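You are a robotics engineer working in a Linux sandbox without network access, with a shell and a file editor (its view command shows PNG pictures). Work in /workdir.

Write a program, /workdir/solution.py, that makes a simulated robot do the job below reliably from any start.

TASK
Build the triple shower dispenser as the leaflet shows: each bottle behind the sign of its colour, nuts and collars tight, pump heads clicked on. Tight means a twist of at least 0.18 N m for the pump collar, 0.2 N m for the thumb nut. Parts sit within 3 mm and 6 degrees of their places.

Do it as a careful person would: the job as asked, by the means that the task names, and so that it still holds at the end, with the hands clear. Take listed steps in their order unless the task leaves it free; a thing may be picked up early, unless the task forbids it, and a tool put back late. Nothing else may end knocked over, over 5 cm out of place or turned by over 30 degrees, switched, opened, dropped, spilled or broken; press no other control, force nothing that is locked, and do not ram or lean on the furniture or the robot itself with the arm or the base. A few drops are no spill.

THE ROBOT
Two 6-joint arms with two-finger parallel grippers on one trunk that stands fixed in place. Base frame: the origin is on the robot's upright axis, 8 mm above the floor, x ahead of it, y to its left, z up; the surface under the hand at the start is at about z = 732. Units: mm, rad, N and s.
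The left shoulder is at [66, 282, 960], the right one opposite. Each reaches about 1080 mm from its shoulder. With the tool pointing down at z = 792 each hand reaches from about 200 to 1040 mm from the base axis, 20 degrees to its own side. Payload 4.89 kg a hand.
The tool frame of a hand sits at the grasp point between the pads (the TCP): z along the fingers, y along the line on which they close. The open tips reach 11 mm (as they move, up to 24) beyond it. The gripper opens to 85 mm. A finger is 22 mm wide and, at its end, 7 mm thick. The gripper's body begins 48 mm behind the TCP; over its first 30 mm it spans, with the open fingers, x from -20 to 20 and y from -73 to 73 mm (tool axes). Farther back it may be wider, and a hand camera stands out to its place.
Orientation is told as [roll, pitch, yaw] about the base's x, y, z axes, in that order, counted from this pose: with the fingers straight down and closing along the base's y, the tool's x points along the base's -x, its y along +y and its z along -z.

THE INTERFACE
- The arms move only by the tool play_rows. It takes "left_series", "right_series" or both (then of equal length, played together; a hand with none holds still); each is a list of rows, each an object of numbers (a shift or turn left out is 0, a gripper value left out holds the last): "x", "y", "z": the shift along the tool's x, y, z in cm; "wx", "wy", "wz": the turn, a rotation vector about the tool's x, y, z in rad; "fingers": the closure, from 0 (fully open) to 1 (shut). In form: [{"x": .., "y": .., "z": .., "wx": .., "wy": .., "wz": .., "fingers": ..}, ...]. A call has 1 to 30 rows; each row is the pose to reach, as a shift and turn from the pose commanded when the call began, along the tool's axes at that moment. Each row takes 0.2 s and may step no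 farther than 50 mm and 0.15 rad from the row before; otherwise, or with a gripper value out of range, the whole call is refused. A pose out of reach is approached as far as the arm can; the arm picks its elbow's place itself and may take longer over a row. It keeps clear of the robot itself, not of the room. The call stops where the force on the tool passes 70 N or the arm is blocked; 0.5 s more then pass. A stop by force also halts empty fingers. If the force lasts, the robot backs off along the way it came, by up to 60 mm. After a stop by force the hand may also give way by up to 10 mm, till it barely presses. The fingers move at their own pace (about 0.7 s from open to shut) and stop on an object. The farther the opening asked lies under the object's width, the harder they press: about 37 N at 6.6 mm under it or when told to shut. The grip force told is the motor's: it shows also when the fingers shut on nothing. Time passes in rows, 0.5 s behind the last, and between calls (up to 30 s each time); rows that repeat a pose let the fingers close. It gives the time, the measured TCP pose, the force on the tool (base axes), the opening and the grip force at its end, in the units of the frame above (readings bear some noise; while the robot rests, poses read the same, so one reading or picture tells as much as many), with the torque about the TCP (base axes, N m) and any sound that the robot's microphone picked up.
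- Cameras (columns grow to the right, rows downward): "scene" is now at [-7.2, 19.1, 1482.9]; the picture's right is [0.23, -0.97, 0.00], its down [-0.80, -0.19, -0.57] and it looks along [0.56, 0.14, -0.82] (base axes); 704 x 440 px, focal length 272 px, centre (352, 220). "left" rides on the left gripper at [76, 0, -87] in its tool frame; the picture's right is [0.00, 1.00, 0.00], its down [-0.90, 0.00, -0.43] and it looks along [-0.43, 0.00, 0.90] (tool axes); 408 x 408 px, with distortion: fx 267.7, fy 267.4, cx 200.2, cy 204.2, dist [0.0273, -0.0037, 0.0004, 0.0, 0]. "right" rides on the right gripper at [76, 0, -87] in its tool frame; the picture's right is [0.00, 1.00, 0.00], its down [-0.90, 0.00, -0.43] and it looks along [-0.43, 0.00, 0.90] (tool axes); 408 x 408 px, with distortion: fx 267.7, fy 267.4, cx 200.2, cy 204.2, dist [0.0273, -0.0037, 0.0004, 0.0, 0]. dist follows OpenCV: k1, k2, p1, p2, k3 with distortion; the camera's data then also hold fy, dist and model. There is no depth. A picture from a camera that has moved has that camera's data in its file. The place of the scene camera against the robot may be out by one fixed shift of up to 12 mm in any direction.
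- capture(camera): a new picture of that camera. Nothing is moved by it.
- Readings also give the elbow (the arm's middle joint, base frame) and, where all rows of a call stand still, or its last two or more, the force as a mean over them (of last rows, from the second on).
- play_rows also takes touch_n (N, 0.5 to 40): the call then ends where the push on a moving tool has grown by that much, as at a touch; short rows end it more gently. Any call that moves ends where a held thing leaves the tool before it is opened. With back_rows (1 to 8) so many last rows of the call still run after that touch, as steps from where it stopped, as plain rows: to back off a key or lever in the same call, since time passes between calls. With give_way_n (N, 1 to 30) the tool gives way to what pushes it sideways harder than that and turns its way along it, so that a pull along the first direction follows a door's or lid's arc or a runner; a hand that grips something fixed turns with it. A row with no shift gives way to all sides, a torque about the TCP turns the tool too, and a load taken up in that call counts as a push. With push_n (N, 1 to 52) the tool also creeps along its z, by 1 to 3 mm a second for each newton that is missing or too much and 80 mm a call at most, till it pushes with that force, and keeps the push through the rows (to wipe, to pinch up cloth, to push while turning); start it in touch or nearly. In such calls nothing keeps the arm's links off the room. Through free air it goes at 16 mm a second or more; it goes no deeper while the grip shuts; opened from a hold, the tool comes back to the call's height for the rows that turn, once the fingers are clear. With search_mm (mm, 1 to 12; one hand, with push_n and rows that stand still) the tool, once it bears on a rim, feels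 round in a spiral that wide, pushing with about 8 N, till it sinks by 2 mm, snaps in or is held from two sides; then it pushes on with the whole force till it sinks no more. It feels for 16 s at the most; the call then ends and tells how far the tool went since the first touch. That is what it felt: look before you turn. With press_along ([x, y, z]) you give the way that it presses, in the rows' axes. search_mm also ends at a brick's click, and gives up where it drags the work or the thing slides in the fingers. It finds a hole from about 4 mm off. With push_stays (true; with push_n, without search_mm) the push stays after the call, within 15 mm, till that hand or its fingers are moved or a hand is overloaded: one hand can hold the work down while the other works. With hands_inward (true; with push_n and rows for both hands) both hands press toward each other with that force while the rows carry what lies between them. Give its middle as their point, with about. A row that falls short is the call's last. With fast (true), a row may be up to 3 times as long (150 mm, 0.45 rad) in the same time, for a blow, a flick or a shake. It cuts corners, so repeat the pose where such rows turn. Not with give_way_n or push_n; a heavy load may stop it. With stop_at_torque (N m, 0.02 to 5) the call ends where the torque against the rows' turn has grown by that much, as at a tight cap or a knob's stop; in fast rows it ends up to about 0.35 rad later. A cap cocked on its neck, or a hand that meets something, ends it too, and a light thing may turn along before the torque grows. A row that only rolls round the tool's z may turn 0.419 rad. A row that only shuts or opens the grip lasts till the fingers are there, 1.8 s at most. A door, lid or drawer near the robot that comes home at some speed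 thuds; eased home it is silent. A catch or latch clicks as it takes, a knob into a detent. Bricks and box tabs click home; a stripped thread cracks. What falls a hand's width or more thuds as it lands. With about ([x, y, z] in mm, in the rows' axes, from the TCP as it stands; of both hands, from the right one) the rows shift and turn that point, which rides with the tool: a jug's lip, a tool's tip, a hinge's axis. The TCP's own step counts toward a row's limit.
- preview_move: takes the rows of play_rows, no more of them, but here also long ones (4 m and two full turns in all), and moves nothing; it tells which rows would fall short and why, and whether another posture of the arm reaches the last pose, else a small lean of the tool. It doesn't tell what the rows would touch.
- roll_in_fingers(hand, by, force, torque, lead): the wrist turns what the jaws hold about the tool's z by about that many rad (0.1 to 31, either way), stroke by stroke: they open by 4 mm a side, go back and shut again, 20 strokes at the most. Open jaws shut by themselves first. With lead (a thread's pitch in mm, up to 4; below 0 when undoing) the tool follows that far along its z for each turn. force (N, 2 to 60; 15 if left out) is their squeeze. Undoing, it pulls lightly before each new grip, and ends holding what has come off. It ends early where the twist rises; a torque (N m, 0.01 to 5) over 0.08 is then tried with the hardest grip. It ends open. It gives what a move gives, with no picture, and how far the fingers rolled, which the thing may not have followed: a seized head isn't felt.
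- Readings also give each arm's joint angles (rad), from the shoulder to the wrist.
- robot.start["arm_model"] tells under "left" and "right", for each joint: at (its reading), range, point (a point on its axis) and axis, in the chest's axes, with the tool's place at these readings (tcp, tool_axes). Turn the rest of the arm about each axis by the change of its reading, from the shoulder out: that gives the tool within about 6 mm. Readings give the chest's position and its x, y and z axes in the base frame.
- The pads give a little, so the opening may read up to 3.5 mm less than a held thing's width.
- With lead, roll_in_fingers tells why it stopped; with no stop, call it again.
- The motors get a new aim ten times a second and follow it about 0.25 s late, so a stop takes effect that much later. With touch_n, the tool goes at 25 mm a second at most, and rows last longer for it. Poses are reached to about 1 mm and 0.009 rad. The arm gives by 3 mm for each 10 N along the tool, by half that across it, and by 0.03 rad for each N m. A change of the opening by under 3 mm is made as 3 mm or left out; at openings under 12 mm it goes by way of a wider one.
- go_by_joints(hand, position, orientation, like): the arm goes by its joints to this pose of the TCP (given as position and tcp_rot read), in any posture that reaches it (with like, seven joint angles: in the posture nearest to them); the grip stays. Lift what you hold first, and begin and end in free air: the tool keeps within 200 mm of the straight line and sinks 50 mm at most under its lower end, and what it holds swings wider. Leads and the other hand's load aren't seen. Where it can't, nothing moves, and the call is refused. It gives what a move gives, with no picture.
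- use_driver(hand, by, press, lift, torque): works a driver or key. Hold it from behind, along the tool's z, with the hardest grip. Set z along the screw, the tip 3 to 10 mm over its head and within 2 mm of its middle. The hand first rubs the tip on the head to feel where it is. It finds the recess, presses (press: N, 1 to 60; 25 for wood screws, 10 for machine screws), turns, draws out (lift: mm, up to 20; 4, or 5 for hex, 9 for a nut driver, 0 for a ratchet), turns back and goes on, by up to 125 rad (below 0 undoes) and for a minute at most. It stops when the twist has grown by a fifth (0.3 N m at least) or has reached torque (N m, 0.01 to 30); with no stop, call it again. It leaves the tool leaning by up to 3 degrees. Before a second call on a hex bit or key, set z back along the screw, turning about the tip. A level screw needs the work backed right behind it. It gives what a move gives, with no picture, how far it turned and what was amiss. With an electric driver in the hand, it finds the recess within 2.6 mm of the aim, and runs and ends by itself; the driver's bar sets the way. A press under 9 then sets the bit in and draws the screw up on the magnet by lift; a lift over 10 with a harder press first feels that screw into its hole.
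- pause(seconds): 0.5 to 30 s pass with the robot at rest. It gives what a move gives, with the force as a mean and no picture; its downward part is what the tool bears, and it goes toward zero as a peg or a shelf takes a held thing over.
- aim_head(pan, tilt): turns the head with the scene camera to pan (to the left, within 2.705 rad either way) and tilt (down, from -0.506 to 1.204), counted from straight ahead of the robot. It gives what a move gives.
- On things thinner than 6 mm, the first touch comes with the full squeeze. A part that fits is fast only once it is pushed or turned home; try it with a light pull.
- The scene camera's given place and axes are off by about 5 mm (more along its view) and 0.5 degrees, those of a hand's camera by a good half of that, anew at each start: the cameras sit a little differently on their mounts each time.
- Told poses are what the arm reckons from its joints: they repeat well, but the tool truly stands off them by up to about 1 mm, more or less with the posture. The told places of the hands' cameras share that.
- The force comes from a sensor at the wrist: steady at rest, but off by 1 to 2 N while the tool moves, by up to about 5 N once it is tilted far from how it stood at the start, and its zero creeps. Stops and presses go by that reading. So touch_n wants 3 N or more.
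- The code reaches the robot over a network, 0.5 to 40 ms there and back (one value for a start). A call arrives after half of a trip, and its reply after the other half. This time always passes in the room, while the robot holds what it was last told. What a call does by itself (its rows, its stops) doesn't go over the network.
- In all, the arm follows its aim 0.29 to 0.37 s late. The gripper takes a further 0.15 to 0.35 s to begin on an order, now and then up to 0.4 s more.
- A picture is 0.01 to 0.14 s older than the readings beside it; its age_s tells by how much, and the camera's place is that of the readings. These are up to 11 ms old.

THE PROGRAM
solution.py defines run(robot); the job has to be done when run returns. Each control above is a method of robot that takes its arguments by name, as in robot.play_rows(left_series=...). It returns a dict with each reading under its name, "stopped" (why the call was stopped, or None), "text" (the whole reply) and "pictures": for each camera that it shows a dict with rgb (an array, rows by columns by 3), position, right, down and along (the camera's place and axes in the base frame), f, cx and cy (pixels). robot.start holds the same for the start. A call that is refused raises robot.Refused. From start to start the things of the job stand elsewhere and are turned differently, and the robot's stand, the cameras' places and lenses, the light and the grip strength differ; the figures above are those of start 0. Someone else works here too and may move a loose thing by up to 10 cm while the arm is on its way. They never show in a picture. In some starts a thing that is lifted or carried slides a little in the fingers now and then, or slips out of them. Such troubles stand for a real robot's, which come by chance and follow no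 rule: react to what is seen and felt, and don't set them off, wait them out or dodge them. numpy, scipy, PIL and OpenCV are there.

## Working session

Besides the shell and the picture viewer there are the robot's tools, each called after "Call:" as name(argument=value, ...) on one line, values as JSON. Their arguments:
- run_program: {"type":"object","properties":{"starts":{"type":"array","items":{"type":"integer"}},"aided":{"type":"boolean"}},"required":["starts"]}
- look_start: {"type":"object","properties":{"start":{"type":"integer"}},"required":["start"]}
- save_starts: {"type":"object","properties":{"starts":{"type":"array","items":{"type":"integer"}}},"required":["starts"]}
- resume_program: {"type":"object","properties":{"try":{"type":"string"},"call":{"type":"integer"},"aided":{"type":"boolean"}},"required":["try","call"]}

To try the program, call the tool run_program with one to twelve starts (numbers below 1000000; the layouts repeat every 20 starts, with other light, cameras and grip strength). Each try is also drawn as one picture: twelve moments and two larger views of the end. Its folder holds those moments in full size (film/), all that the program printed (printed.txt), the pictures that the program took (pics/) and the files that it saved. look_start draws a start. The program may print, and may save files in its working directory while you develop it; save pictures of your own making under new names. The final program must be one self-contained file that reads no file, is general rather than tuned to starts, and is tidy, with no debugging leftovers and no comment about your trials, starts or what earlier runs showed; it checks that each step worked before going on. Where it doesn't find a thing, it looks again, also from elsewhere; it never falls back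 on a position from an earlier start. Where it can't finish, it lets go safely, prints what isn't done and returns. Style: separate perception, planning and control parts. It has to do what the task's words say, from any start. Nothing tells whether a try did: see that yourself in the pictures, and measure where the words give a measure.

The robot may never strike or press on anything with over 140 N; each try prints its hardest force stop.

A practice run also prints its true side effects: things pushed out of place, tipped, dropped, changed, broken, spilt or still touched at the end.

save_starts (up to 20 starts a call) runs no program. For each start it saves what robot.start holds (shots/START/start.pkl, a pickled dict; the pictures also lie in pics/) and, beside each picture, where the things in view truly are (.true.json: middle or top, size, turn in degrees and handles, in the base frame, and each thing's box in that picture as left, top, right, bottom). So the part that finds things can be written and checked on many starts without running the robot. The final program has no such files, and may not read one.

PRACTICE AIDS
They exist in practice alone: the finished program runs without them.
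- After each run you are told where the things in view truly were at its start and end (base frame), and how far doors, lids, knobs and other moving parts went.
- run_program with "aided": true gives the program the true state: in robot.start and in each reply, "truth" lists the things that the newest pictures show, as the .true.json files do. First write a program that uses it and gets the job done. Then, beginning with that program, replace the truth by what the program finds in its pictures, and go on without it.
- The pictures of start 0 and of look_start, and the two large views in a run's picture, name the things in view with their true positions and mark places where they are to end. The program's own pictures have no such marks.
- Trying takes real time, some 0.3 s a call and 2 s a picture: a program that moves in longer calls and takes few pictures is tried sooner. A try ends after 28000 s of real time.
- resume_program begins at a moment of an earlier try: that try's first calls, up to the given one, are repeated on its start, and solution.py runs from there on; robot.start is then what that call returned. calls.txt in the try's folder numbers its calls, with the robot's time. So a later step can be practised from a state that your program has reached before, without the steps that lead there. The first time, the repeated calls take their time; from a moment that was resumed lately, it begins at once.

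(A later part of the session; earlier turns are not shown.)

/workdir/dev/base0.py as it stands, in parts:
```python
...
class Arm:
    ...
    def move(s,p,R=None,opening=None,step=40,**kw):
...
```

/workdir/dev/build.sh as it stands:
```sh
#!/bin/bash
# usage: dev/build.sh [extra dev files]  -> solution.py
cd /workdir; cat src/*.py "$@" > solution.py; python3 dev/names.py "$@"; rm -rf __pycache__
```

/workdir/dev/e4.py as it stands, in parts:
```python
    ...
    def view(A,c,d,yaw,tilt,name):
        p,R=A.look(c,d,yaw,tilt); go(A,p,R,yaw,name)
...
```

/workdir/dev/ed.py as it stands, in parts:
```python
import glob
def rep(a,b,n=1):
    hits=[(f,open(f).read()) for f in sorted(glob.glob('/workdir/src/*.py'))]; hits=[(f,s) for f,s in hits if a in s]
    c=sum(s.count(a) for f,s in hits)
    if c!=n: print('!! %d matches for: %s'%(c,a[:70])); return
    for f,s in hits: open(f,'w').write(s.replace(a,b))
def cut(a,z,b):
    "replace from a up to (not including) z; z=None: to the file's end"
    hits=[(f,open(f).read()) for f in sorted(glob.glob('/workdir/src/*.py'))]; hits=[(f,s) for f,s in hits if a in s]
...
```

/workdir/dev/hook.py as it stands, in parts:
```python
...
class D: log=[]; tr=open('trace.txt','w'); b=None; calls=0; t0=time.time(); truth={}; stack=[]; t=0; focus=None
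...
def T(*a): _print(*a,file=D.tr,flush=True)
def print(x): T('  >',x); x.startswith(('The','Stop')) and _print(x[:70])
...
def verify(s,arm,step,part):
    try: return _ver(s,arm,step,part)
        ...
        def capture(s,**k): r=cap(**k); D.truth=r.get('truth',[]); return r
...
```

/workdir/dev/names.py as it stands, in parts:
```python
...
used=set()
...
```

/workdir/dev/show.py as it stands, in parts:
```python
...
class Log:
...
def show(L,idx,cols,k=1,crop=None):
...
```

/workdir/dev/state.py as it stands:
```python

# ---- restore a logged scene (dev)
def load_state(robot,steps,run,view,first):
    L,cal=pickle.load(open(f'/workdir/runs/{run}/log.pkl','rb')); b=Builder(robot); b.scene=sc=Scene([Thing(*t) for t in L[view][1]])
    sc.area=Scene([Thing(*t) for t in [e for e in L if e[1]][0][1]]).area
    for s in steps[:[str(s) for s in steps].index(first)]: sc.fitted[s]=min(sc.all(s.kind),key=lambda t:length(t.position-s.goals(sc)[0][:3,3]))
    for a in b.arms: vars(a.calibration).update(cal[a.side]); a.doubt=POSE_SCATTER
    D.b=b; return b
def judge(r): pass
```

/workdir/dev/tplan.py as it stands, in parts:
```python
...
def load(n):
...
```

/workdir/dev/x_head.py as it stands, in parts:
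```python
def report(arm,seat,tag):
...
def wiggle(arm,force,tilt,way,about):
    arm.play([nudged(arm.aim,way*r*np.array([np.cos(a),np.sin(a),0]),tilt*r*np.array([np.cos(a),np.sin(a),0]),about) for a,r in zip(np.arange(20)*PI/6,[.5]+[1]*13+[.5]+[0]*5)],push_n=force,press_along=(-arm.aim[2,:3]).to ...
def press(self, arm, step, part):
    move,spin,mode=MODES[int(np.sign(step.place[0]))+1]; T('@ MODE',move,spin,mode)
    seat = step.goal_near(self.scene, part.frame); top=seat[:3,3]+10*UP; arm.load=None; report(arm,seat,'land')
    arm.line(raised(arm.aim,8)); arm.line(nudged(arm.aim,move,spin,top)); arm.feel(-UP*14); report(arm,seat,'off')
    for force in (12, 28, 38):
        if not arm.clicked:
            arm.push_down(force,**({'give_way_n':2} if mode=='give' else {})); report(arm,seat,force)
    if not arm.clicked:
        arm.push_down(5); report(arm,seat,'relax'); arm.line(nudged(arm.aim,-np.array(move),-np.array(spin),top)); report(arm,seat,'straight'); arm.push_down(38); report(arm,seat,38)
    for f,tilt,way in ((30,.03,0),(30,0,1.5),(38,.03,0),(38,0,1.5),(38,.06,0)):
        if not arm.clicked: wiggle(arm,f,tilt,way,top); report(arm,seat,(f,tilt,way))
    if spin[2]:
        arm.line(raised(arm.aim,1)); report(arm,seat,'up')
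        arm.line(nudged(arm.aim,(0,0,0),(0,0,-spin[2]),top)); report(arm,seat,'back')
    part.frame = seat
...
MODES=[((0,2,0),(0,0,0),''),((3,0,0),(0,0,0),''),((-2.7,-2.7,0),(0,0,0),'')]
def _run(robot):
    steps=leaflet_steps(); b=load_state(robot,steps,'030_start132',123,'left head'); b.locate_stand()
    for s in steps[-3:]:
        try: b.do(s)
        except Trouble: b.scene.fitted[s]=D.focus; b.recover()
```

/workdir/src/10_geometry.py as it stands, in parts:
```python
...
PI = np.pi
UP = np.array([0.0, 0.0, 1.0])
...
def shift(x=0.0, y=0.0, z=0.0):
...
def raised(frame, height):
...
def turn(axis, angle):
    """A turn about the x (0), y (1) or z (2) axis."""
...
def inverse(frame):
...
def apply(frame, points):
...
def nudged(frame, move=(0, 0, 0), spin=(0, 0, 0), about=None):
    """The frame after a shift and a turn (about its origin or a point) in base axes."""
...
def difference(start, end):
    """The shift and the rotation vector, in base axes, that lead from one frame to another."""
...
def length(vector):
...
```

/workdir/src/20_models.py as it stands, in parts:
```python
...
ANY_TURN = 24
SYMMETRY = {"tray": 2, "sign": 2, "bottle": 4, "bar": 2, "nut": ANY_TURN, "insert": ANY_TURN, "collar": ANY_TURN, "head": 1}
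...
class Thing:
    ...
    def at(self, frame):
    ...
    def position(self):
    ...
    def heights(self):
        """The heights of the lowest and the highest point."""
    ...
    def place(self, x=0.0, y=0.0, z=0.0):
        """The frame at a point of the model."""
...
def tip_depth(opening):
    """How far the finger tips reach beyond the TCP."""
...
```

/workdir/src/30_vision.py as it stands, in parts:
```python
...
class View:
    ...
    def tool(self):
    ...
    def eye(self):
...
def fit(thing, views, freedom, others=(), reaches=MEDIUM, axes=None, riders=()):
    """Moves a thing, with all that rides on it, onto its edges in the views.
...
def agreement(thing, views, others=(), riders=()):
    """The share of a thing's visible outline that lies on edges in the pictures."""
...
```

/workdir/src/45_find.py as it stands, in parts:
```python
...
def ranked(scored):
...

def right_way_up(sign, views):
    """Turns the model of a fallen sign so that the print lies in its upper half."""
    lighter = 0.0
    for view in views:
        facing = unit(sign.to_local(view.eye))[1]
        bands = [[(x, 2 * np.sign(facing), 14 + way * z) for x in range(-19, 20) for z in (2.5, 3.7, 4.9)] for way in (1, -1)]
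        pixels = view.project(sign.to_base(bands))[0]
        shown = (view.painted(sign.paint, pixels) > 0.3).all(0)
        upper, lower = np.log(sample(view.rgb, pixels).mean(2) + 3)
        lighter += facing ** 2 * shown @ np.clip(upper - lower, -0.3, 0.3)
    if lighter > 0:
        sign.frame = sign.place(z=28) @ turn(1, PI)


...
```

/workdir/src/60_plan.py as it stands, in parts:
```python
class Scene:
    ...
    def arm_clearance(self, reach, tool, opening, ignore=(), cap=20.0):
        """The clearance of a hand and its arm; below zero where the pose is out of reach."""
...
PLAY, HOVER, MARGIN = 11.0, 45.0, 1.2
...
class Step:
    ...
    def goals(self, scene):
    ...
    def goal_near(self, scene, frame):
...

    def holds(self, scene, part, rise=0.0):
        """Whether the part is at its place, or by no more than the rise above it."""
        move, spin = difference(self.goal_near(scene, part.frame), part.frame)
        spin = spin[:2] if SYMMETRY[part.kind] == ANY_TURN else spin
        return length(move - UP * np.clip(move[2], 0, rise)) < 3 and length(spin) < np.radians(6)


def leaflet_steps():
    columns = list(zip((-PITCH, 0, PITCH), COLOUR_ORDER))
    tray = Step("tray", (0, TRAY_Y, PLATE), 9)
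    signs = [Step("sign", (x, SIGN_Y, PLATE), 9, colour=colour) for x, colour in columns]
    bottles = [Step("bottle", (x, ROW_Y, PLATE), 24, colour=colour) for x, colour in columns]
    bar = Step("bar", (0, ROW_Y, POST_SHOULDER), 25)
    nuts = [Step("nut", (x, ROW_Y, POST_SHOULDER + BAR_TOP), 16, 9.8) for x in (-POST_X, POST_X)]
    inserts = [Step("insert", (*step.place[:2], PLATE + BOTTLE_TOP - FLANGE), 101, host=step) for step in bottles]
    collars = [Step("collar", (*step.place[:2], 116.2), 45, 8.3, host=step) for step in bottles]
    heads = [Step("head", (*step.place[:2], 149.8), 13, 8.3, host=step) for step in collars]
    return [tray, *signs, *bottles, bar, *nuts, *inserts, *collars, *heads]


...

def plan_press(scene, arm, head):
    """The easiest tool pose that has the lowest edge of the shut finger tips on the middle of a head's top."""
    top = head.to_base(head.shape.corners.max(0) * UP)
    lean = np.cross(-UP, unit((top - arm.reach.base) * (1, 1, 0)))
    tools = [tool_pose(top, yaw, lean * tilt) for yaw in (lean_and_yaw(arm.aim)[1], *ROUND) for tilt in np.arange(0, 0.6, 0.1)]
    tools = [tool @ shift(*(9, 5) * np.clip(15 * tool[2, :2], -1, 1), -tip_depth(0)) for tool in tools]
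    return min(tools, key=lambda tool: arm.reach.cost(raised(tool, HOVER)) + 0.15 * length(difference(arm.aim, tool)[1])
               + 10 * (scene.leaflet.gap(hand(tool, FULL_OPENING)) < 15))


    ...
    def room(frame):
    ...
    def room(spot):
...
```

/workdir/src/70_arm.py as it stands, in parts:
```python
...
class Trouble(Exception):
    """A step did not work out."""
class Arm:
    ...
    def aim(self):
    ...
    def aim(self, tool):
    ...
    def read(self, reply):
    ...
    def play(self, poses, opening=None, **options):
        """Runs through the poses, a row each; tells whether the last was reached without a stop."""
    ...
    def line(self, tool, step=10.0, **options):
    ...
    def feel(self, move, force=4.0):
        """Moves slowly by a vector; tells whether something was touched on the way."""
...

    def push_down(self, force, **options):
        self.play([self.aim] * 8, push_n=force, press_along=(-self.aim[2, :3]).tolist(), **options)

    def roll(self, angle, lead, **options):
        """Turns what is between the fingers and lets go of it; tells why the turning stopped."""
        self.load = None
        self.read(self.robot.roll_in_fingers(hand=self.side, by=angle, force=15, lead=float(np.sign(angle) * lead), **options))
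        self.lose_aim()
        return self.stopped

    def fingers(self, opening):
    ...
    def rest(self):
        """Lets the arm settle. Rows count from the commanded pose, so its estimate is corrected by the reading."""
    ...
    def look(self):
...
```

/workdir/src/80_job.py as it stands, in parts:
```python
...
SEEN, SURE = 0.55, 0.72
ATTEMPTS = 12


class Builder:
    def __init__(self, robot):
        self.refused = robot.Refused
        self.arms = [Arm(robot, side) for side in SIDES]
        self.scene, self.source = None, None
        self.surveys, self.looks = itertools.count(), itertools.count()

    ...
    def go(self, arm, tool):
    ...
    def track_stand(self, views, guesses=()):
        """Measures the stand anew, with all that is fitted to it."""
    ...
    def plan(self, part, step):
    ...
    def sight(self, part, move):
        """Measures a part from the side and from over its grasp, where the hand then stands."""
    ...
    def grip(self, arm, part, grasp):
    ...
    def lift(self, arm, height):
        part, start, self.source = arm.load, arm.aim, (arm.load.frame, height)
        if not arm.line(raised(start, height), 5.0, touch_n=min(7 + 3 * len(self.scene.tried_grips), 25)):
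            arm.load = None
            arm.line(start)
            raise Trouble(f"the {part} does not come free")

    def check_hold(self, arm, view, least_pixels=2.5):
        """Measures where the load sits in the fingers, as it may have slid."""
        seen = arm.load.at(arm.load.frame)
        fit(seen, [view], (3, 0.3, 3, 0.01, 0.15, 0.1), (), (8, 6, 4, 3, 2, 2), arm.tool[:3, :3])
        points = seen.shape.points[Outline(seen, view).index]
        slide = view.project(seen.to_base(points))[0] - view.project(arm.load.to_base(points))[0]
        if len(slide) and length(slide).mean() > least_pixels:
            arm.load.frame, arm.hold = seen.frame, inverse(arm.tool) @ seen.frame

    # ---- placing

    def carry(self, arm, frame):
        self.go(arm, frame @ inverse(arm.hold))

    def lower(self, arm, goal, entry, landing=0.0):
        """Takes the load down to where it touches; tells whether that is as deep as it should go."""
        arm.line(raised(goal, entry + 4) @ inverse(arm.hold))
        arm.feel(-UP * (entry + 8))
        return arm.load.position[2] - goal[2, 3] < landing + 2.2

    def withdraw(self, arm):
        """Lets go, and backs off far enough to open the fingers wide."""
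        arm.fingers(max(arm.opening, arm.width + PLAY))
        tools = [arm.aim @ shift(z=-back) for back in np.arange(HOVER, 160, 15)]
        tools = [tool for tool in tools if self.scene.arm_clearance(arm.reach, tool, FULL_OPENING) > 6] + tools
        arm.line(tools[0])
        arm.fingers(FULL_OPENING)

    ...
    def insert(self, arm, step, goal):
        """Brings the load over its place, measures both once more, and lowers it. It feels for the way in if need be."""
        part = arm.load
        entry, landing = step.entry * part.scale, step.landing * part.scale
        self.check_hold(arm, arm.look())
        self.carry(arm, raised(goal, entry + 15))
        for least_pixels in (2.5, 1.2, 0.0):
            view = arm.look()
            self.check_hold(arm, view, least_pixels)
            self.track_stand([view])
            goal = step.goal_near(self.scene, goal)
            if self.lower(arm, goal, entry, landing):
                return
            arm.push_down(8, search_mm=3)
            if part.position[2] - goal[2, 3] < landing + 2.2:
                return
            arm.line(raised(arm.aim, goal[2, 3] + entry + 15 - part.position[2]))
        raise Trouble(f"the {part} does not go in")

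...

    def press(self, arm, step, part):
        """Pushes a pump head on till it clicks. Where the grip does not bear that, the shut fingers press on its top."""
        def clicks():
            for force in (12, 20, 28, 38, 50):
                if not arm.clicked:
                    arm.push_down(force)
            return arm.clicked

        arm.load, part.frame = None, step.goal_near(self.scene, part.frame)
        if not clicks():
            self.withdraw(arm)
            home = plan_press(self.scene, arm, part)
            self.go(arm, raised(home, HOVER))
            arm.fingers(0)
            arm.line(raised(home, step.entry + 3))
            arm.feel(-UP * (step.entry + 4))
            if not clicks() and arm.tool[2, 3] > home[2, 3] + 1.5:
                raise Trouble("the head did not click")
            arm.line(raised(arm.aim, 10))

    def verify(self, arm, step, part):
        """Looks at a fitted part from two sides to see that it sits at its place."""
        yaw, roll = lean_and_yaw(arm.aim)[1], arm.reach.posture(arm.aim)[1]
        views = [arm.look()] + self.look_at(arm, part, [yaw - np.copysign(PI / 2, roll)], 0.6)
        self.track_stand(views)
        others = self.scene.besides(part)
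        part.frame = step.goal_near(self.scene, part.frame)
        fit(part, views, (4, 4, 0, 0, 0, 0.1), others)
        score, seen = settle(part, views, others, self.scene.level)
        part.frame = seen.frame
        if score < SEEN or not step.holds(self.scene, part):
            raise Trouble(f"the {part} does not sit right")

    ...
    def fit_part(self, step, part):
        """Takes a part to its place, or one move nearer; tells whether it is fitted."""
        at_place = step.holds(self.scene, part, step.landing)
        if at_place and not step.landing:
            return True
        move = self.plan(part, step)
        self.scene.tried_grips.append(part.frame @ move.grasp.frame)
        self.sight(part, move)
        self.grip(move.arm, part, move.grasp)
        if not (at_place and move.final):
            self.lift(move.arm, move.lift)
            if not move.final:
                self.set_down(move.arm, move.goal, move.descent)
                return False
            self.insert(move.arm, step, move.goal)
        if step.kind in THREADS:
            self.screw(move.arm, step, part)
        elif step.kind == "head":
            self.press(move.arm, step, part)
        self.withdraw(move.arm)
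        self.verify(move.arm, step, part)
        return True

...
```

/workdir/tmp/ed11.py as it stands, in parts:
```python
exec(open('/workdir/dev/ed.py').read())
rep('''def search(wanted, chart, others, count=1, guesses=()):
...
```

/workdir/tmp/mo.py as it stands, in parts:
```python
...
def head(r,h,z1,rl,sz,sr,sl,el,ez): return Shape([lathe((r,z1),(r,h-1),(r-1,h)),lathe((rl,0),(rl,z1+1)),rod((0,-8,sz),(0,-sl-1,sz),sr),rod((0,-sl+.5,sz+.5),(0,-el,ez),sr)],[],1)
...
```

```bash
cd /workdir && python3 - <<'EOF'
s=open('dev/x_head.py').read()
s=s[:s.index('def press(')]+'''
def _run(robot):
    steps=leaflet_steps(); b=load_state(robot,steps,'030_start145',144,'left head'); step=steps[-3]; arm=b.arms[0]; part=D.focus=b.scene.things[0]
    v=pickle.load(open('/workdir/runs/030_start145/log.pkl','rb'))[0][144][0]; arm.hold=inverse(arm.calibration.offset@v['told_tool'])@part.frame; arm.width=arm.opening
    seat=step.goals(b.scene)[0]; top=seat[:3,3]+10*UP; arm.resting=False; arm.rest(); report(arm,seat,'land')
    for f in (12,20,28,38,50):
        if not arm.clicked: arm.push_down(f); report(arm,seat,f)
    if arm.clicked: return
    b.withdraw(arm); part.frame=raised(seat,4); move=b.plan(part,step); b.sight(part,move); arm=move.arm; b.grip(arm,part,move.grasp); arm.load=None; report(arm,seat,'regrip')
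    arm.push_down(25); report(arm,seat,25)
    def twist(f,a): arm.play([nudged(arm.aim,spin=a*w*UP,about=top) for w in np.r_[np.sin(np.arange(1,17)*PI/8),0,0,0]],push_n=f,press_along=(-arm.aim[2,:3]).tolist())
    for f,tilt,way in ((25,.04,0),(25,0,2)):
        if not arm.clicked: wiggle(arm,f,tilt,way,top); report(arm,seat,(f,tilt,way))
    for a in (.1,.3):
        if not arm.clicked: twist(25,a); report(arm,seat,('twist',a))
    for f,tilt,way in ((25,.1,0),(35,.1,0)):
        if not arm.clicked: wiggle(arm,f,tilt,way,top); report(arm,seat,(f,tilt,way))
    b.withdraw(arm); b.verify(arm,step,part)
'''
open('dev/x_jam.py','w').write(s)
EOF
dev/build.sh dev/hook.py dev/state.py dev/x_jam.py
```

```text
(no output)
```

Call:
resume_program(try="030_start145", call=778, aided=true)

```text
start 145: the program ran to its end; ended at 1903 s after 58 calls; force stops 0; side effects: none; picture: runs/034_start145/film.png
truly, at the start (base frame, mm): dispenser stand middle [533.0, -72.0, 805.0], turned -5.0 degrees; drip tray middle [455.0, 164.0, 749.0], turned 93.0 degrees; square bottle middle [627.0, 297.0, 802.0], turned -123.0 degrees; pump insert middle [638.0, -231.0, 820.0], turned -92.0 degrees; square bottle middle [535.0, 429.0, 802.0], turned -85.0 degrees; conditioner sign middle [306.0, 379.0, 760.0], turned -61.0 degrees; pump insert middle [636.0, -290.0, 820.0], turned -92.0 degrees; square bottle middle [591.0, 98.0, 802.0], turned -101.0 degrees; pump insert middle [635.0, -349.0, 820.0], turned -92.0 degrees; locking bar middle [330.0, 15.0, 754.0], turned -97.0 degrees; pump collar middle [552.0, -255.0, 747.0], turned 108.0 degrees; pump head middle [459.0, -159.0, 751.0], turned -85.0 degrees; pump collar middle [516.0, -196.0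, 747.0], turned 89.0 degrees; pump head middle [390.0, -282.0, 754.0], turned -90.0 degrees; pump collar middle [471.0, -396.0, 747.0], turned 101.0 degrees; pump head middle [390.0, -333.0, 754.0], turned -90.0 degrees
truly, at the end (base frame, mm): dispenser stand middle [533.0, -71.0, 805.0], turned -6.0 degrees; drip tray middle [531.0, -98.0, 760.0], turned 174.0 degrees; square bottle middle [467.0, -26.0, 812.0], turned 174.0 degrees; shampoo sign middle [456.0, -130.0, 764.0], turned -6.0 degrees; pump insert middle [537.0, -34.0, 840.0], turned -65.0 degrees; square bottle middle [537.0, -34.0, 812.0], turned -94.0 degrees; conditioner sign middle [527.0, -137.0, 764.0], turned -6.0 degrees; pump insert middle [608.0, -42.0, 840.0], turned -65.0 degrees; square bottle middle [608.0, -42.0, 812.0], turned -96.0 degrees; body wash sign middle [597.0, -144.0, 764.0], turned -6.0 degrees; pump insert middle [467.0, -27.0, 840.0], turned -81.0 degrees; locking bar middle [538.0, -34.0, 852.0], turned 175.0 degrees; pump collar middle [537.0, -34.0, 872.0], turned 9.0 degrees; pump head middle [464.0, -48.0, 915.0], turned -7.0 degrees; pump collar middle [467.0, -26.0, 872.0], turned -14.0 degrees; pump head middle [390.0, -282.0, 754.0], turned -90.0 degrees
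```

```bash
cd /workdir; grep -E '^@|verify|!!|Error|sight' runs/034*/trace.txt | sed 's/  */ /g'
```

```text
@ land z 8.8 F [-1.2 -0.8 -2.6] tq [-5. 12. 7.] true 2 -6.0 8 
@ 12 z 6.3 F [-1.3 0.3 10.1] tq [-17. 39. 9.] true 2 -6.0 5 
@ 20 z 6.1 F [-1.4 0.6 19.8] tq [-22. 54. 4.] true 3 -6.0 5 
@ 28 z 6.0 F [-2.1 1. 26.8] tq [-29. 77. 2.] true 3 -6.0 5 
@ 38 z 5.4 F [-2. -0.6 39. ] tq [-46. 97. 7.] true 4 -6.0 4 
@ 50 z -1.8 F [-3.1 1.2 40. ] tq [-39. 96. 4.] true 6 -6.0 3 
 sight [-0.7 -0.1 1.5] [-2.2 5.6 -0.3] like 0.76 0.77
@ regrip z 5.5 F [ 0.1 -1.1 0.1] tq [19. -2. 4.] true 6 -6.0 3 
@ 25 z 5.3 F [-4.8 -3.6 26.2] tq [5. 8. 1.] true 6 -6.0 3 
@ (25, 0.04, 0) z 4.5 F [-4.2 -3.4 25. ] tq [18. 11. 2.] true 6 -6.0 2 
@ (25, 0, 2) z 4.6 F [-3.3 -2.3 24.3] tq [8. 0. 3.] true 6 -6.0 2 
@ ('twist', 0.1) z 4.0 F [-3.7 -2.3 25.1] tq [ 1. 5. -9.] true 6 -6.0 2 
@ ('twist', 0.3) z 2.4 F [-3.8 -2.1 23.1] tq [ 5. -22. -8.] true 6 -6.0 0 
@ (25, 0.1, 0) z -0.4 F [-5. -1.8 25.9] tq [17. 29. 1.] true 4 -7.0 -1 CLICK
 verify 0.75 [-0.3 0.3 1.7] [-1.4 3.8 -1.1]
```

```bash
cd /workdir && python3 - <<'EOF'
s=open('dev/x_jam.py').read()
s=s[:s.index("    for f in (12,20,28,38,50):")]+'''    for f,tilt,way in ((12,0,0),(12,0,2),(12,.05,0),(18,0,0),(18,0,2),(18,.05,0),(24,0,2),(24,.05,0),(30,.05,2)):
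        if not arm.clicked: wiggle(arm,f,tilt,way,top); report(arm,seat,(f,tilt,way))
    b.withdraw(arm); b.verify(arm,step,part)
'''
open('dev/x_jam.py','w').write(s)
EOF
dev/build.sh dev/hook.py dev/state.py dev/x_jam.py
```

```text
(no output)
```

Call:
resume_program(try="030_start145", call=778, aided=true)

```text
start 145: the program ran to its end; ended at 1871 s after 30 calls; force stops 0; side effects: none; picture: runs/035_start145/film.png
truly, at the start (base frame, mm): dispenser stand middle [533.0, -72.0, 805.0], turned -5.0 degrees; drip tray middle [455.0, 164.0, 749.0], turned 93.0 degrees; square bottle middle [627.0, 297.0, 802.0], turned -123.0 degrees; pump insert middle [638.0, -231.0, 820.0], turned -92.0 degrees; square bottle middle [535.0, 429.0, 802.0], turned -85.0 degrees; conditioner sign middle [306.0, 379.0, 760.0], turned -61.0 degrees; pump insert middle [636.0, -290.0, 820.0], turned -92.0 degrees; square bottle middle [591.0, 98.0, 802.0], turned -101.0 degrees; pump insert middle [635.0, -349.0, 820.0], turned -92.0 degrees; locking bar middle [330.0, 15.0, 754.0], turned -97.0 degrees; pump collar middle [552.0, -255.0, 747.0], turned 108.0 degrees; pump head middle [459.0, -159.0, 751.0], turned -85.0 degrees; pump collar middle [516.0, -196.0, 747.0], turned 89.0 degrees; pump head middle [390.0, -282.0, 754.0], turned -90.0 degrees; pump collar middle [471.0, -396.0, 747.0], turned 101.0 degrees; pump head middle [390.0, -333.0, 754.0], turned -90.0 degrees
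truly, at the end (base frame, mm): dispenser stand middle [533.0, -71.0, 805.0], turned -6.0 degrees; drip tray middle [531.0, -98.0, 760.0], turned 174.0 degrees; square bottle middle [467.0, -27.0, 812.0], turned 174.0 degrees; shampoo sign middle [456.0, -130.0, 764.0], turned -6.0 degrees; pump insert middle [537.0, -35.0, 840.0], turned -65.0 degrees; square bottle middle [537.0, -34.0, 812.0], turned -94.0 degrees; conditioner sign middle [527.0, -137.0, 764.0], turned -6.0 degrees; pump insert middle [608.0, -42.0, 840.0], turned -65.0 degrees; square bottle middle [608.0, -42.0, 812.0], turned -95.0 degrees; body wash sign middle [597.0, -144.0, 764.0], turned -6.0 degrees; pump insert middle [467.0, -27.0, 840.0], turned -81.0 degrees; locking bar middle [537.0, -34.0, 852.0], turned 175.0 degrees; pump collar middle [537.0, -34.0, 872.0], turned 9.0 degrees; pump head middle [465.0, -50.0, 915.0], turned -6.0 degrees; pump collar middle [467.0, -27.0, 872.0], turned -14.0 degrees; pump head middle [390.0, -282.0, 754.0], turned -90.0 degrees
```

```bash
cd /workdir; grep -E '^@|verify|!!|Error|sight' runs/035*/trace.txt | sed 's/  */ /g'
```

```text
@ land z 8.8 F [-1.2 -0.8 -2.6] tq [-5. 12. 7.] true 2 -6.0 8 
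@ (12, 0, 0) z 6.1 F [-2.1 -0.4 13.5] tq [-18. 44. 2.] true 2 -6.0 5 
@ (12, 0, 2) z 6.1 F [-1. 0.2 10.6] tq [-15. 40. 5.] true 2 -6.0 5 
@ (12, 0.05, 0) z 5.5 F [-1.7 -0.6 11.4] tq [-13. 42. 3.] true 3 -6.0 4 
@ (18, 0, 0) z 5.5 F [-1.9 -0.6 17.2] tq [-21. 56. 1.] true 3 -6.0 4 
@ (18, 0, 2) z 5.3 F [-1. 0.2 17. ] tq [-22. 50. 6.] true 3 -6.0 4 
@ (18, 0.05, 0) z 4.5 F [-0.4 -0.8 17.4] tq [-25. 58. 9.] true 3 -6.0 3 
@ (24, 0, 2) z 4.5 F [-1.1 -1. 23.2] tq [-36. 71. 5.] true 4 -6.0 3 
@ (24, 0.05, 0) z 3.2 F [-1.6 -0.2 23.9] tq [-22. 63. 5.] true 4 -6.0 2 
@ (30, 0.05, 2) z 1.8 F [-3.5 0.3 29.5] tq [-27. 85. 4.] true 3 -6.0 1 
 verify 0.79 [ 0.8 -0.2 2.3] [ 0. 0. -0.2]
```

```bash
cd /workdir && python3 - <<'EOF'
s=open('dev/x_jam.py').read()
s=s[:s.index("    for f,tilt,way in ((12,0,0)")]+'''    T('@',[(t['name'],t['centre'],t['tilt'],t['foot_top_z']) for t in robot.capture(camera='left')['truth'] if length((t['centre']-top)[:2])<30],seat[:3,3])
    for spin in ((0,0,0),(.05,0,0),(-.05,0,0),(0,.05,0),(0,-.05,0),(0,0,.13),(0,0,.27),(0,0,-.2)):
        arm.line(raised(arm.aim,12),3.,touch_n=9); z=(arm.tool@arm.hold)[2,3]-seat[2,3]
        arm.line(nudged(raised(seat,17),spin=spin)@inverse(arm.hold)); arm.feel(-UP*14); l=(arm.tool@arm.hold)[2,3]-seat[2,3]
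        arm.push_down(15); report(arm,seat,(spin,'up %.1f land %.1f'%(z,l)))
        if arm.clicked: break
    b.withdraw(arm)
'''
open('dev/x_jam.py','w').write(s)
EOF
dev/build.sh dev/hook.py dev/state.py dev/x_jam.py
```

```text
(no output)
```

Call:
resume_program(try="030_start145", call=778, aided=true)

```text
start 145: the program ran to its end; ended at 1899 s after 73 calls; force stops 0; side effects: none; picture: runs/036_start145/film.png
truly, at the start (base frame, mm): dispenser stand middle [533.0, -72.0, 805.0], turned -5.0 degrees; drip tray middle [455.0, 164.0, 749.0], turned 93.0 degrees; square bottle middle [627.0, 297.0, 802.0], turned -123.0 degrees; pump insert middle [638.0, -231.0, 820.0], turned -92.0 degrees; square bottle middle [535.0, 429.0, 802.0], turned -85.0 degrees; conditioner sign middle [306.0, 379.0, 760.0], turned -61.0 degrees; pump insert middle [636.0, -290.0, 820.0], turned -92.0 degrees; square bottle middle [591.0, 98.0, 802.0], turned -101.0 degrees; pump insert middle [635.0, -349.0, 820.0], turned -92.0 degrees; locking bar middle [330.0, 15.0, 754.0], turned -97.0 degrees; pump collar middle [552.0, -255.0, 747.0], turned 108.0 degrees; pump head middle [459.0, -159.0, 751.0], turned -85.0 degrees; pump collar middle [516.0, -196.0, 747.0], turned 89.0 degrees; pump head middle [390.0, -282.0, 754.0], turned -90.0 degrees; pump collar middle [471.0, -396.0, 747.0], turned 101.0 degrees; pump head middle [390.0, -333.0, 754.0], turned -90.0 degrees
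truly, at the end (base frame, mm): dispenser stand middle [531.0, -72.0, 805.0], turned -5.0 degrees; drip tray middle [529.0, -100.0, 760.0], turned 175.0 degrees; square bottle middle [463.0, -29.0, 812.0], turned 175.0 degrees; pump insert middle [534.0, -36.0, 840.0], turned -64.0 degrees; square bottle middle [534.0, -36.0, 812.0], turned -94.0 degrees; square bottle middle [605.0, -42.0, 812.0], turned -95.0 degrees; pump insert middle [462.0, -29.0, 840.0], turned -80.0 degrees; locking bar middle [535.0, -36.0, 852.0], turned 175.0 degrees; pump collar middle [534.0, -36.0, 872.0], turned 10.0 degrees; pump head middle [459.0, -50.0, 922.0], turned -18.0 degrees; pump collar middle [463.0, -29.0, 872.0], turned -13.0 degrees; pump head middle [390.0, -282.0, 754.0], turned -90.0 degrees; pump collar middle [605.0, -42.0, 872.0], turned 19.0 degrees; thumb nut middle [403.0, -24.0, 863.0], turned -11.0 degrees; thumb nut middle [665.0, -47.0, 863.0], turned -13.0 degrees; bar rest middle [331.0, 14.0, 745.0], turned -97.0 degrees
```

```bash
cd /workdir; grep -E '^@|verify|!!|Error|sight' $(ls -d runs/* | tail -1)/trace.txt | sed 's/  */ /g'
```

```text
@ land z 8.8 F [-1.2 -0.8 -2.6] tq [-5. 12. 7.] true 2 -6.0 8 
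@ [('square bottle', [467.0, -26.0, 813.0], 0, [750.0, 877.0]), ('pump insert', [466.0, -27.0, 841.0], 0, [769.0, 913.0]), ('pump head', [464.0, -49.0, 921.0], 2, [908.0, 934.0]), ('pump collar', [467.0, -26.0, 873.0], 0, [864.0, 882.0])] [468. -27.5 899.6]
@ ((0, 0, 0), 'up 20.9 land 8.6') z 6.5 F [-3. -0.3 15.3] tq [-20. 62. 5.] true 4 -6.0 5 
@ ((0.05, 0, 0), 'up 8.0 land 11.7') z 6.3 F [-3.5 -0.7 14.4] tq [-19. 54. 1.] true 5 -6.0 4 
@ ((-0.05, 0, 0), 'up 7.8 land 11.0') z 6.1 F [-3.1 -1. 14.5] tq [-22. 50. 7.] true 7 -7.0 4 
@ ((0, 0.05, 0), 'up 7.8 land 8.1') z 6.6 F [-3.7 -2.6 14.9] tq [-27. 66. 6.] true 9 -6.0 4 
@ ((0, -0.05, 0), 'up 7.8 land 9.2') z 6.1 F [-3. -0.8 14.9] tq [-21. 51. 5.] true 4 -6.0 5 
@ ((0, 0, 0.13), 'up 7.7 land 8.2') z 6.5 F [-3.8 -2.1 14.6] tq [-35. 49. 4.] true 8 1.0 4 
@ ((0, 0, 0.27), 'up 7.7 land 11.7') z 10.0 F [ 0. 1.2 13. ] tq [-32. 42. 13.] true 17 8.0 6 
@ ((0, 0, -0.2), 'up 16.6 land 7.4') z 5.9 F [-1.3 -1.8 12.9] tq [-15. 66. 5.] true 20 -19.0 2 
```

```bash
cd /workdir && python3 - <<'EOF'
s=open('dev/x_jam.py').read()
s=s[:s.index("    T('@',[(t['name']")]+'''    def twist(f,a): arm.play([nudged(arm.aim,spin=a*w*UP,about=top) for w in np.r_[np.sin(np.arange(1,25)*PI/12),0,0,0]],push_n=f,press_along=(-arm.aim[2,:3]).tolist())
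    #PRE
    b.withdraw(arm); report(arm,seat,'free'); part.frame=raised(seat,7); move=b.plan(part,step); b.sight(part,move); arm=move.arm; b.grip(arm,part,move.grasp); arm.load=None; report(arm,seat,'regrip')
    arm.line(raised(seat,part.position[2]-seat[2,3])@inverse(arm.hold)); report(arm,seat,'aligned')
    for f in (12,20,28):
        if not arm.clicked: arm.push_down(f); report(arm,seat,f)
    for f in (20,20,28,28):
        if not arm.clicked: twist(f,.5); report(arm,seat,('twist',f))
    b.withdraw(arm); report(arm,seat,'free'); b.verify(arm,step,part)
'''
open('dev/x_jam.py','w').write(s)
EOF
dev/build.sh dev/hook.py dev/state.py dev/x_jam.py
```

```text
(no output)
```

Call:
resume_program(try="030_start145", call=778, aided=true)

```text
start 145: the program ran to its end; ended at 1886 s after 51 calls; force stops 0; side effects: none; picture: runs/037_start145/film.png
truly, at the start (base frame, mm): dispenser stand middle [533.0, -72.0, 805.0], turned -5.0 degrees; drip tray middle [455.0, 164.0, 749.0], turned 93.0 degrees; square bottle middle [627.0, 297.0, 802.0], turned -123.0 degrees; pump insert middle [638.0, -231.0, 820.0], turned -92.0 degrees; square bottle middle [535.0, 429.0, 802.0], turned -85.0 degrees; conditioner sign middle [306.0, 379.0, 760.0], turned -61.0 degrees; pump insert middle [636.0, -290.0, 820.0], turned -92.0 degrees; square bottle middle [591.0, 98.0, 802.0], turned -101.0 degrees; pump insert middle [635.0, -349.0, 820.0], turned -92.0 degrees; locking bar middle [330.0, 15.0, 754.0], turned -97.0 degrees; pump collar middle [552.0, -255.0, 747.0], turned 108.0 degrees; pump head middle [459.0, -159.0, 751.0], turned -85.0 degrees; pump collar middle [516.0, -196.0, 747.0], turned 89.0 degrees; pump head middle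 [390.0, -282.0, 754.0], turned -90.0 degrees; pump collar middle [471.0, -396.0, 747.0], turned 101.0 degrees; pump head middle [390.0, -333.0, 754.0], turned -90.0 degrees
truly, at the end (base frame, mm): dispenser stand middle [533.0, -71.0, 805.0], turned -6.0 degrees; drip tray middle [531.0, -98.0, 760.0], turned 174.0 degrees; square bottle middle [467.0, -27.0, 812.0], turned 175.0 degrees; shampoo sign middle [456.0, -130.0, 764.0], turned -6.0 degrees; pump insert middle [537.0, -34.0, 840.0], turned -65.0 degrees; square bottle middle [537.0, -34.0, 812.0], turned -94.0 degrees; conditioner sign middle [527.0, -137.0, 764.0], turned -6.0 degrees; pump insert middle [608.0, -42.0, 840.0], turned -65.0 degrees; square bottle middle [608.0, -42.0, 812.0], turned -95.0 degrees; body wash sign middle [597.0, -144.0, 764.0], turned -6.0 degrees; pump insert middle [466.0, -27.0, 840.0], turned -80.0 degrees; locking bar middle [537.0, -34.0, 852.0], turned 175.0 degrees; pump collar middle [537.0, -34.0, 872.0], turned 9.0 degrees; pump head middle [464.0, -49.0, 912.0], turned -6.0 degrees; pump collar middle [467.0, -27.0, 872.0], turned -13.0 degrees; pump head middle [390.0, -282.0, 754.0], turned -90.0 degrees
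```

```bash
cd /workdir; grep -E '^@|verify|!!|Error|sight' $(ls -d runs/* | tail -1)/trace.txt | sed 's/  */ /g'
```

```text
@ land z 8.8 F [-1.2 -0.8 -2.6] tq [-5. 12. 7.] true 2 -6.0 8 
@ free z 31.4 F [-1.1 -0.8 -2.5] tq [-10. 19. 6.] true 2 -6.0 7 
 sight [0.4 0.4 0.4] [ 0. 0. -0.6] like 0.75 0.76
@ regrip z 7.4 F [-0.9 -1.6 0.8] tq [24. -8. 4.] true 2 -6.0 7 
@ aligned z 7.5 F [-0.4 -0.9 0.4] tq [12. 0. 4.] true 2 -5.0 7 
@ 12 z 6.0 F [-0.5 -1.1 10.8] tq [12. 5. 3.] true 2 -5.0 6 
@ 20 z 6.0 F [-2.7 -2. 19.9] tq [10. -3. 1.] true 2 -6.0 6 
@ 28 z 5.9 F [-4.5 -0.8 27. ] tq [9. 1. 0.] true 2 -5.0 6 
@ ('twist', 20) z 2.2 F [-3.5 -3.1 19.6] tq [24. 1. -6.] true 2 -6.0 2 
@ ('twist', 20) z -0.9 F [-3.3 -2.4 20. ] tq [ 10. -5. -10.] true 2 -6.0 -1 CLICK
@ free z 35.0 F [-0.7 -1.2 -0.3] tq [ 18. -10. 2.] true 1 -6.0 -1 CLICK
 verify 0.79 [ 0.5 -0. 0. ] [ 0. 0. -0.4]
```

```bash
cd /workdir && cat > tmp/e.py <<'EOF'
exec(open('/workdir/dev/ed.py').read())
rep("def right_way_up(sign, views):",'''def find_slide(load, view, caution):
    """The frame of a held part where it has turned, sunk, swung or shifted between the pads; else None."""
    def tried(slide):
        twist, sink, swing, aside = slide * (0.07, 2.5, 0.06, 2.0)
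        trial = load.at(nudged(load.frame @ turn(2, twist), sink * down + aside * axes[:, 0], swing * axes[:, 1], pinch))
        score = fit(trial, [view], (0.2, 0.2, 0.2, 0.003, 0.008, 0.02), (), (3, 2), axes)
        return score - caution * (slide != 0) @ (0.04, 0.05, 0.07, 0.08) - 0.008 * abs(slide).sum(), slide, trial.frame

    axes, pinch = view.tool[:3, :3], apply(view.tool, (tip_depth(view.opening) - 5) * UP)
    down, best = axes[2, 1] * axes[:, 1] - UP, tried(np.zeros(4))
    for way, steps in 2 * list(zip(np.eye(4), (range(-6, 7), range(-1, 4), range(-4, 5), range(-2, 3)))):
        if best[0] < 1 - 0.12 * caution:
            best = ranked([tried(best[1] * (1 - way) + step * way) for step in steps])[0]
    return best[2] if best[1].any() else None


def right_way_up(sign, views):''')
EOF
python3 tmp/e.py; cat > dev/tslide.py <<'EOF'
import sys; args=sys.argv[1:]; sys.argv=['x']
exec(open('/workdir/dev/show.py').read())
np.set_printoptions(precision=1); n=0; t0=time.time(); cau=float(os.environ.get('C',1))
for d in sorted(sum((glob.glob(f'/workdir/runs/{p}*/log.pkl') for p in args),[])):
    r=d.split('/')[-2]; L=Log(r); tag=[e[0]['tag'] for e in L.L]
    for i in range(2,len(L)):
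        if tag[i]==tag[i-1]=='insert'!=tag[i-2]:
            a,T=L[i-1]; hold=inverse(a.tool)@T[0].frame
            for j in i-1,i:
                v=L[j][0]; p=T[0].at(v.tool@hold); f=find_slide(p,v,cau); n+=1
                if f is not None:
                    P=v.tool@shift(z=tip_depth(v.opening)-5); m=inverse(P)@f@inverse(p.frame)@P; hold=inverse(v.tool)@f
                    c=[u for u in v.truth if p.kind in u['name'] and length(u['centre']-p.pivot)<25]
                    print(f'{r}:{j}',p.kind,'%.2f>%.2f'%(agreement(p,[v]),agreement(p.at(f),[v])),m[:3,3],np.degrees(difference(np.eye(4),m)[1])[1:],*[('true',u['tilt'],round(p.heights[0]-u['foot_top_z'][0])) for u in c],flush=True)
print(n,time.time()-t0)
EOF
(python3 dev/tslide.py 019 021 022 026_start8 > tmp/s1.txt &  python3 dev/tslide.py 028 030 > tmp/s2.txt; wait); cat tmp/s1.txt tmp/s2.txt | sed 's/  */ /g'
```

```text
Traceback (most recent call last):
  File "/workdir/dev/tslide.py", line 10, in <module>
    v=L[j][0]; p=T[0].at(v.tool@hold); f=find_slide(p,v,cau); n+=1
                                         ~~~~~~~~~~^^^^^^^^^
  File "/workdir/src/45_find.py", line 114, in find_slide
    down, best = axes[2, 1] * axes[:, 1] - UP, tried(np.zeros(4))
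                                               ~~~~~^^^^^^^^^^^^^
  File "/workdir/src/45_find.py", line 109, in tried
    trial = load.at(nudged(load.frame @ turn(2, twist), sink * down + aside * axes[:, 0], swing * axes[:, 1], pinch))
                                                               ^^^^
NameError: cannot access free variable 'down' where it is not associated with a value in enclosing scope
Traceback (most recent call last):
  File "/workdir/dev/tslide.py", line 10, in <module>
    v=L[j][0]; p=T[0].at(v.tool@hold); f=find_slide(p,v,cau); n+=1
                                         ~~~~~~~~~~^^^^^^^^^
  File "/workdir/src/45_find.py", line 114, in find_slide
    down, best = axes[2, 1] * axes[:, 1] - UP, tried(np.zeros(4))
                                               ~~~~~^^^^^^^^^^^^^
  File "/workdir/src/45_find.py", line 109, in tried
    trial = load.at(nudged(load.frame @ turn(2, twist), sink * down + aside * axes[:, 0], swing * axes[:, 1], pinch))
                                                               ^^^^
NameError: cannot access free variable 'down' where it is not associated with a value in enclosing scope
```

```bash
cd /workdir && cat > tmp/e.py <<'EOF'
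exec(open('/workdir/dev/ed.py').read())
rep("    down, best = axes[2, 1] * axes[:, 1] - UP, tried(np.zeros(4))\n","    down = axes[2, 1] * axes[:, 1] - UP\n    best = tried(np.zeros(4))\n")
EOF
python3 tmp/e.py; (python3 dev/tslide.py 019 021 022 026_start8 > tmp/s1.txt &  python3 dev/tslide.py 028 030 > tmp/s2.txt; wait); cat tmp/s1.txt tmp/s2.txt | sed 's/  */ /g' | head -60
```

```text
019_start0:21 tray 0.67>0.91 [ 1.8 0.2 -0.9] [0.9 0. ] ('true', 0, 0)
019_start4:38 sign 0.61>0.81 [-3.9 -0.1 0. ] [ 0.1 -0.9] ('true', 0, -7)
022_start1:27 bottle 0.58>0.94 [-0.1 -0.1 4.9] [ 0.1 -0. ] ('true', 0, 5)
270 32.067992210388184
028_start105:111 insert 0.60>0.74 [-0.6 -0.1 2.4] [ 0.7 -0. ]
028_start105:124 insert 0.59>0.72 [-0.6 -0.2 2.4] [0.6 0. ]
030_start120:129 head 0.43>0.84 [-0.2 -0. -0.5] [-0.7 8.6]
030_start120:235 head 0.31>0.83 [-2.2 -0.6 -0.2] [-0. -3.6]
030_start121:21 tray 0.40>0.87 [-0.9 -0.1 3.4] [-1.3 0.6]
030_start121:29 sign 0.72>0.84 [-0.1 -0. -2.5] [-0. 0.4]
030_start121:39 sign 0.78>0.85 [-0.1 -0. -2.5] [-0.1 0. ]
030_start121:48 sign 0.75>0.87 [-0. 0. -2.5] [-0.2 0.4]
030_start121:80 bar 0.62>0.89 [-0.2 0.4 2.5] [-0.2 0.2]
030_start121:81 bar 0.70>0.79 [ 0.1 -0.2 1.6] [-0.1 -0. ]
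030_start122:52 sign 0.72>0.81 [-1.1 -0. -2.1] [-0.1 0.2]
030_start122:158 head 0.52>0.87 [-0.1 -0.5 -0.1] [-0.2 5. ]
030_start130:51 sign 0.58>0.83 [-0. 0.1 -2.5] [-0. 0.8]
030_start131:89 insert 0.55>0.72 [-0.5 0.2 2.4] [ 0.6 -0. ]
030_start131:95 insert 0.57>0.64 [-0.6 -0. 2.4] [ 0.7 -0. ]
426 50.9546754360199
```

```bash
cd /workdir && cat > tmp/e.py <<'EOF'
exec(open('/workdir/dev/ed.py').read())
cut("    def check_hold(self, arm, view, least_pixels=2.5):","    # ---- placing",'''    def check_hold(self, arm, view, caution=1.0):
        frame = find_slide(arm.load, view, caution)
        if frame is not None:
            arm.load.frame, arm.hold = frame, inverse(arm.tool) @ frame

''')
cut("    def lower(self, arm, goal, entry, landing=0.0):","    def withdraw",'''    def lower(self, arm, goal, entry):
        """Takes the load down to where it touches."""
        arm.line(raised(goal, entry + 4) @ inverse(arm.hold))
        arm.feel(-UP * (entry + 8))

''')
cut("        entry, landing = step.entry * part.scale, step.landing * part.scale","            arm.line(raised(arm.aim, goal[2, 3] + entry",'''        entry = step.entry * part.scale
        deep_enough = step.landing * part.scale + 2.2 if step.landing else min(0.55 * entry, 8)
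        self.check_hold(arm, arm.look())
        self.carry(arm, raised(goal, entry + 15))
        for caution in (1.0, 0.5, 0.0):
            view = arm.look()
            self.check_hold(arm, view, caution)
            self.track_stand([view])
            goal = step.goal_near(self.scene, goal)
            self.lower(arm, goal, entry)
            if part.position[2] - goal[2, 3] >= deep_enough:
                arm.push_down(8, search_mm=3)
            if part.position[2] - goal[2, 3] < deep_enough:
                return
''')
rep("touch_n=min(7 + 3 * len(self.scene.tried_grips), 25)","touch_n=min(8 + 2 * len(self.scene.tried_grips), 14)")
cut("    def press(self, arm, step, part):","    def verify",'''    def press(self, arm, step, head):
        """Sets a pump head straight and pushes it on till it clicks. One that sticks is twisted to and fro under the push."""
        seat = step.goals(self.scene)[0]
        self.check_hold(arm, arm.look())
        arm.line(raised(seat, head.position[2] - seat[2, 3]) @ inverse(arm.hold))
        arm.load, head.frame = None, seat
        for force, twisting in PUSHES:
            if step not in self.clicked:
                arm.push_down(force, plan_twist(self.scene, arm, head) if twisting else None)
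                self.note_click(arm, step)
        if step not in self.clicked:
            self.press_on_top(arm, step, head)

    def press_on_top(self, arm, step, head):
        """The shut fingers press harder than a grip can."""
        self.withdraw(arm)
        home = plan_press(self.scene, arm, head)
        self.go(arm, raised(home, HOVER))
        arm.fingers(0)
        arm.line(raised(home, step.entry + 3))
        arm.feel(-UP * (step.entry + 4))
        for force in (12, 25, 40, 52):
            if step not in self.clicked and arm.tool[2, 3] > home[2, 3] - 4:
                arm.push_down(force)
                self.note_click(arm, step)
        arm.line(raised(arm.aim, 10))
        if step not in self.clicked:
            raise Trouble("the head did not click")

    def note_click(self, arm, step):
        if arm.clicked:
            self.clicked.add(step)

''')
rep("ATTEMPTS = 12\n","""ATTEMPTS = 12
# The pushes (N) that are tried on a gripped pump head, each with whether it is twisted meanwhile.
PUSHES = ((12, False), (20, False), (28, False), (24, True), (28, True), (32, True), (38, False), (46, False))
""")
rep("self.scene, self.source = None, None","self.scene, self.source, self.clicked = None, None, set()")
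cut("    def push_down(self, force, **options):","    def roll",'''    def push_down(self, force, poses=None, **options):
        self.play(poses or [self.aim] * 8, push_n=force, press_along=(-self.aim[2, :3]).tolist(), **options)

''')
rep("def plan_press(scene, arm, head):",'''def plan_twist(scene, arm, head):
    """Tool poses that turn a gripped head to and fro on its stem, as far as there is room."""
    def turned(angle):
        return nudged(arm.aim, spin=angle * UP, about=head.position)

    def widest(angles):
        return next((angle for angle in angles if scene.arm_clearance(arm.reach, turned(angle), arm.opening, [head]) > 0), 0)

    limits = [widest(way * np.array([0.5, 0.35, 0.2, 0.1])) for way in (-1, 1)]
    return [turned(angle) for angle in np.interp(np.sin(np.arange(1, 28).clip(0, 24) * PI / 12), (-1, 0, 1), np.insert(limits, 1, 0))]


def plan_press(scene, arm, head):''')
cut("    def holds(self, scene, part, rise=0.0):","\n\ndef leaflet_steps",'''    def holds(self, scene, part, fastened=True):
        """Whether the part is at its place. Before it is fastened it may be as high as its landing, and turned any way."""
        goal = self.goal_near(scene, part.frame)
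        move, spin = difference(goal, part.frame)
        rise = 0.0 if fastened else self.landing
        tilted = part.frame[2, 2] < np.cos(np.radians(10 if rise else 6))
        turned = not rise and SYMMETRY[part.kind] != ANY_TURN and length(spin) > np.radians(6)
        return length(move - UP * np.clip(move[2], 0, rise)) < 3 and not tilted and not turned
''')
rep("        goal = self.goal_near(scene, part.frame)\n        move, spin = difference(goal, part.frame)","        move, spin = difference(self.goal_near(scene, part.frame), part.frame)")
rep("at_place = step.holds(self.scene, part, step.landing)","at_place = step.holds(self.scene, part, fastened=False) or step in self.clicked")
rep('''            self.insert(move.arm, step, move.goal)
''','''            self.insert(move.arm, step, move.goal)
            if step.kind == "head" and move.grasp.frame[2, 2] > -0.8:
                self.withdraw(move.arm)
                return False
''')
EOF
python3 tmp/e.py; sed -n '/def fit_part/,/def recover/p' src/80_job.py
```

```text
    def fit_part(self, step, part):
        """Takes a part to its place, or one move nearer; tells whether it is fitted."""
        at_place = step.holds(self.scene, part, fastened=False) or step in self.clicked
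        if at_place and not step.landing:
            return True
        move = self.plan(part, step)
        self.scene.tried_grips.append(part.frame @ move.grasp.frame)
        self.sight(part, move)
        self.grip(move.arm, part, move.grasp)
        if not (at_place and move.final):
            self.lift(move.arm, move.lift)
            if not move.final:
                self.set_down(move.arm, move.goal, move.descent)
                return False
            self.insert(move.arm, step, move.goal)
            if step.kind == "head" and move.grasp.frame[2, 2] > -0.8:
                self.withdraw(move.arm)
                return False
        if step.kind in THREADS:
            self.screw(move.arm, step, part)
        elif step.kind == "head":
            self.press(move.arm, step, part)
        self.withdraw(move.arm)
        self.verify(move.arm, step, part)
        return True

    def recover(self):
```

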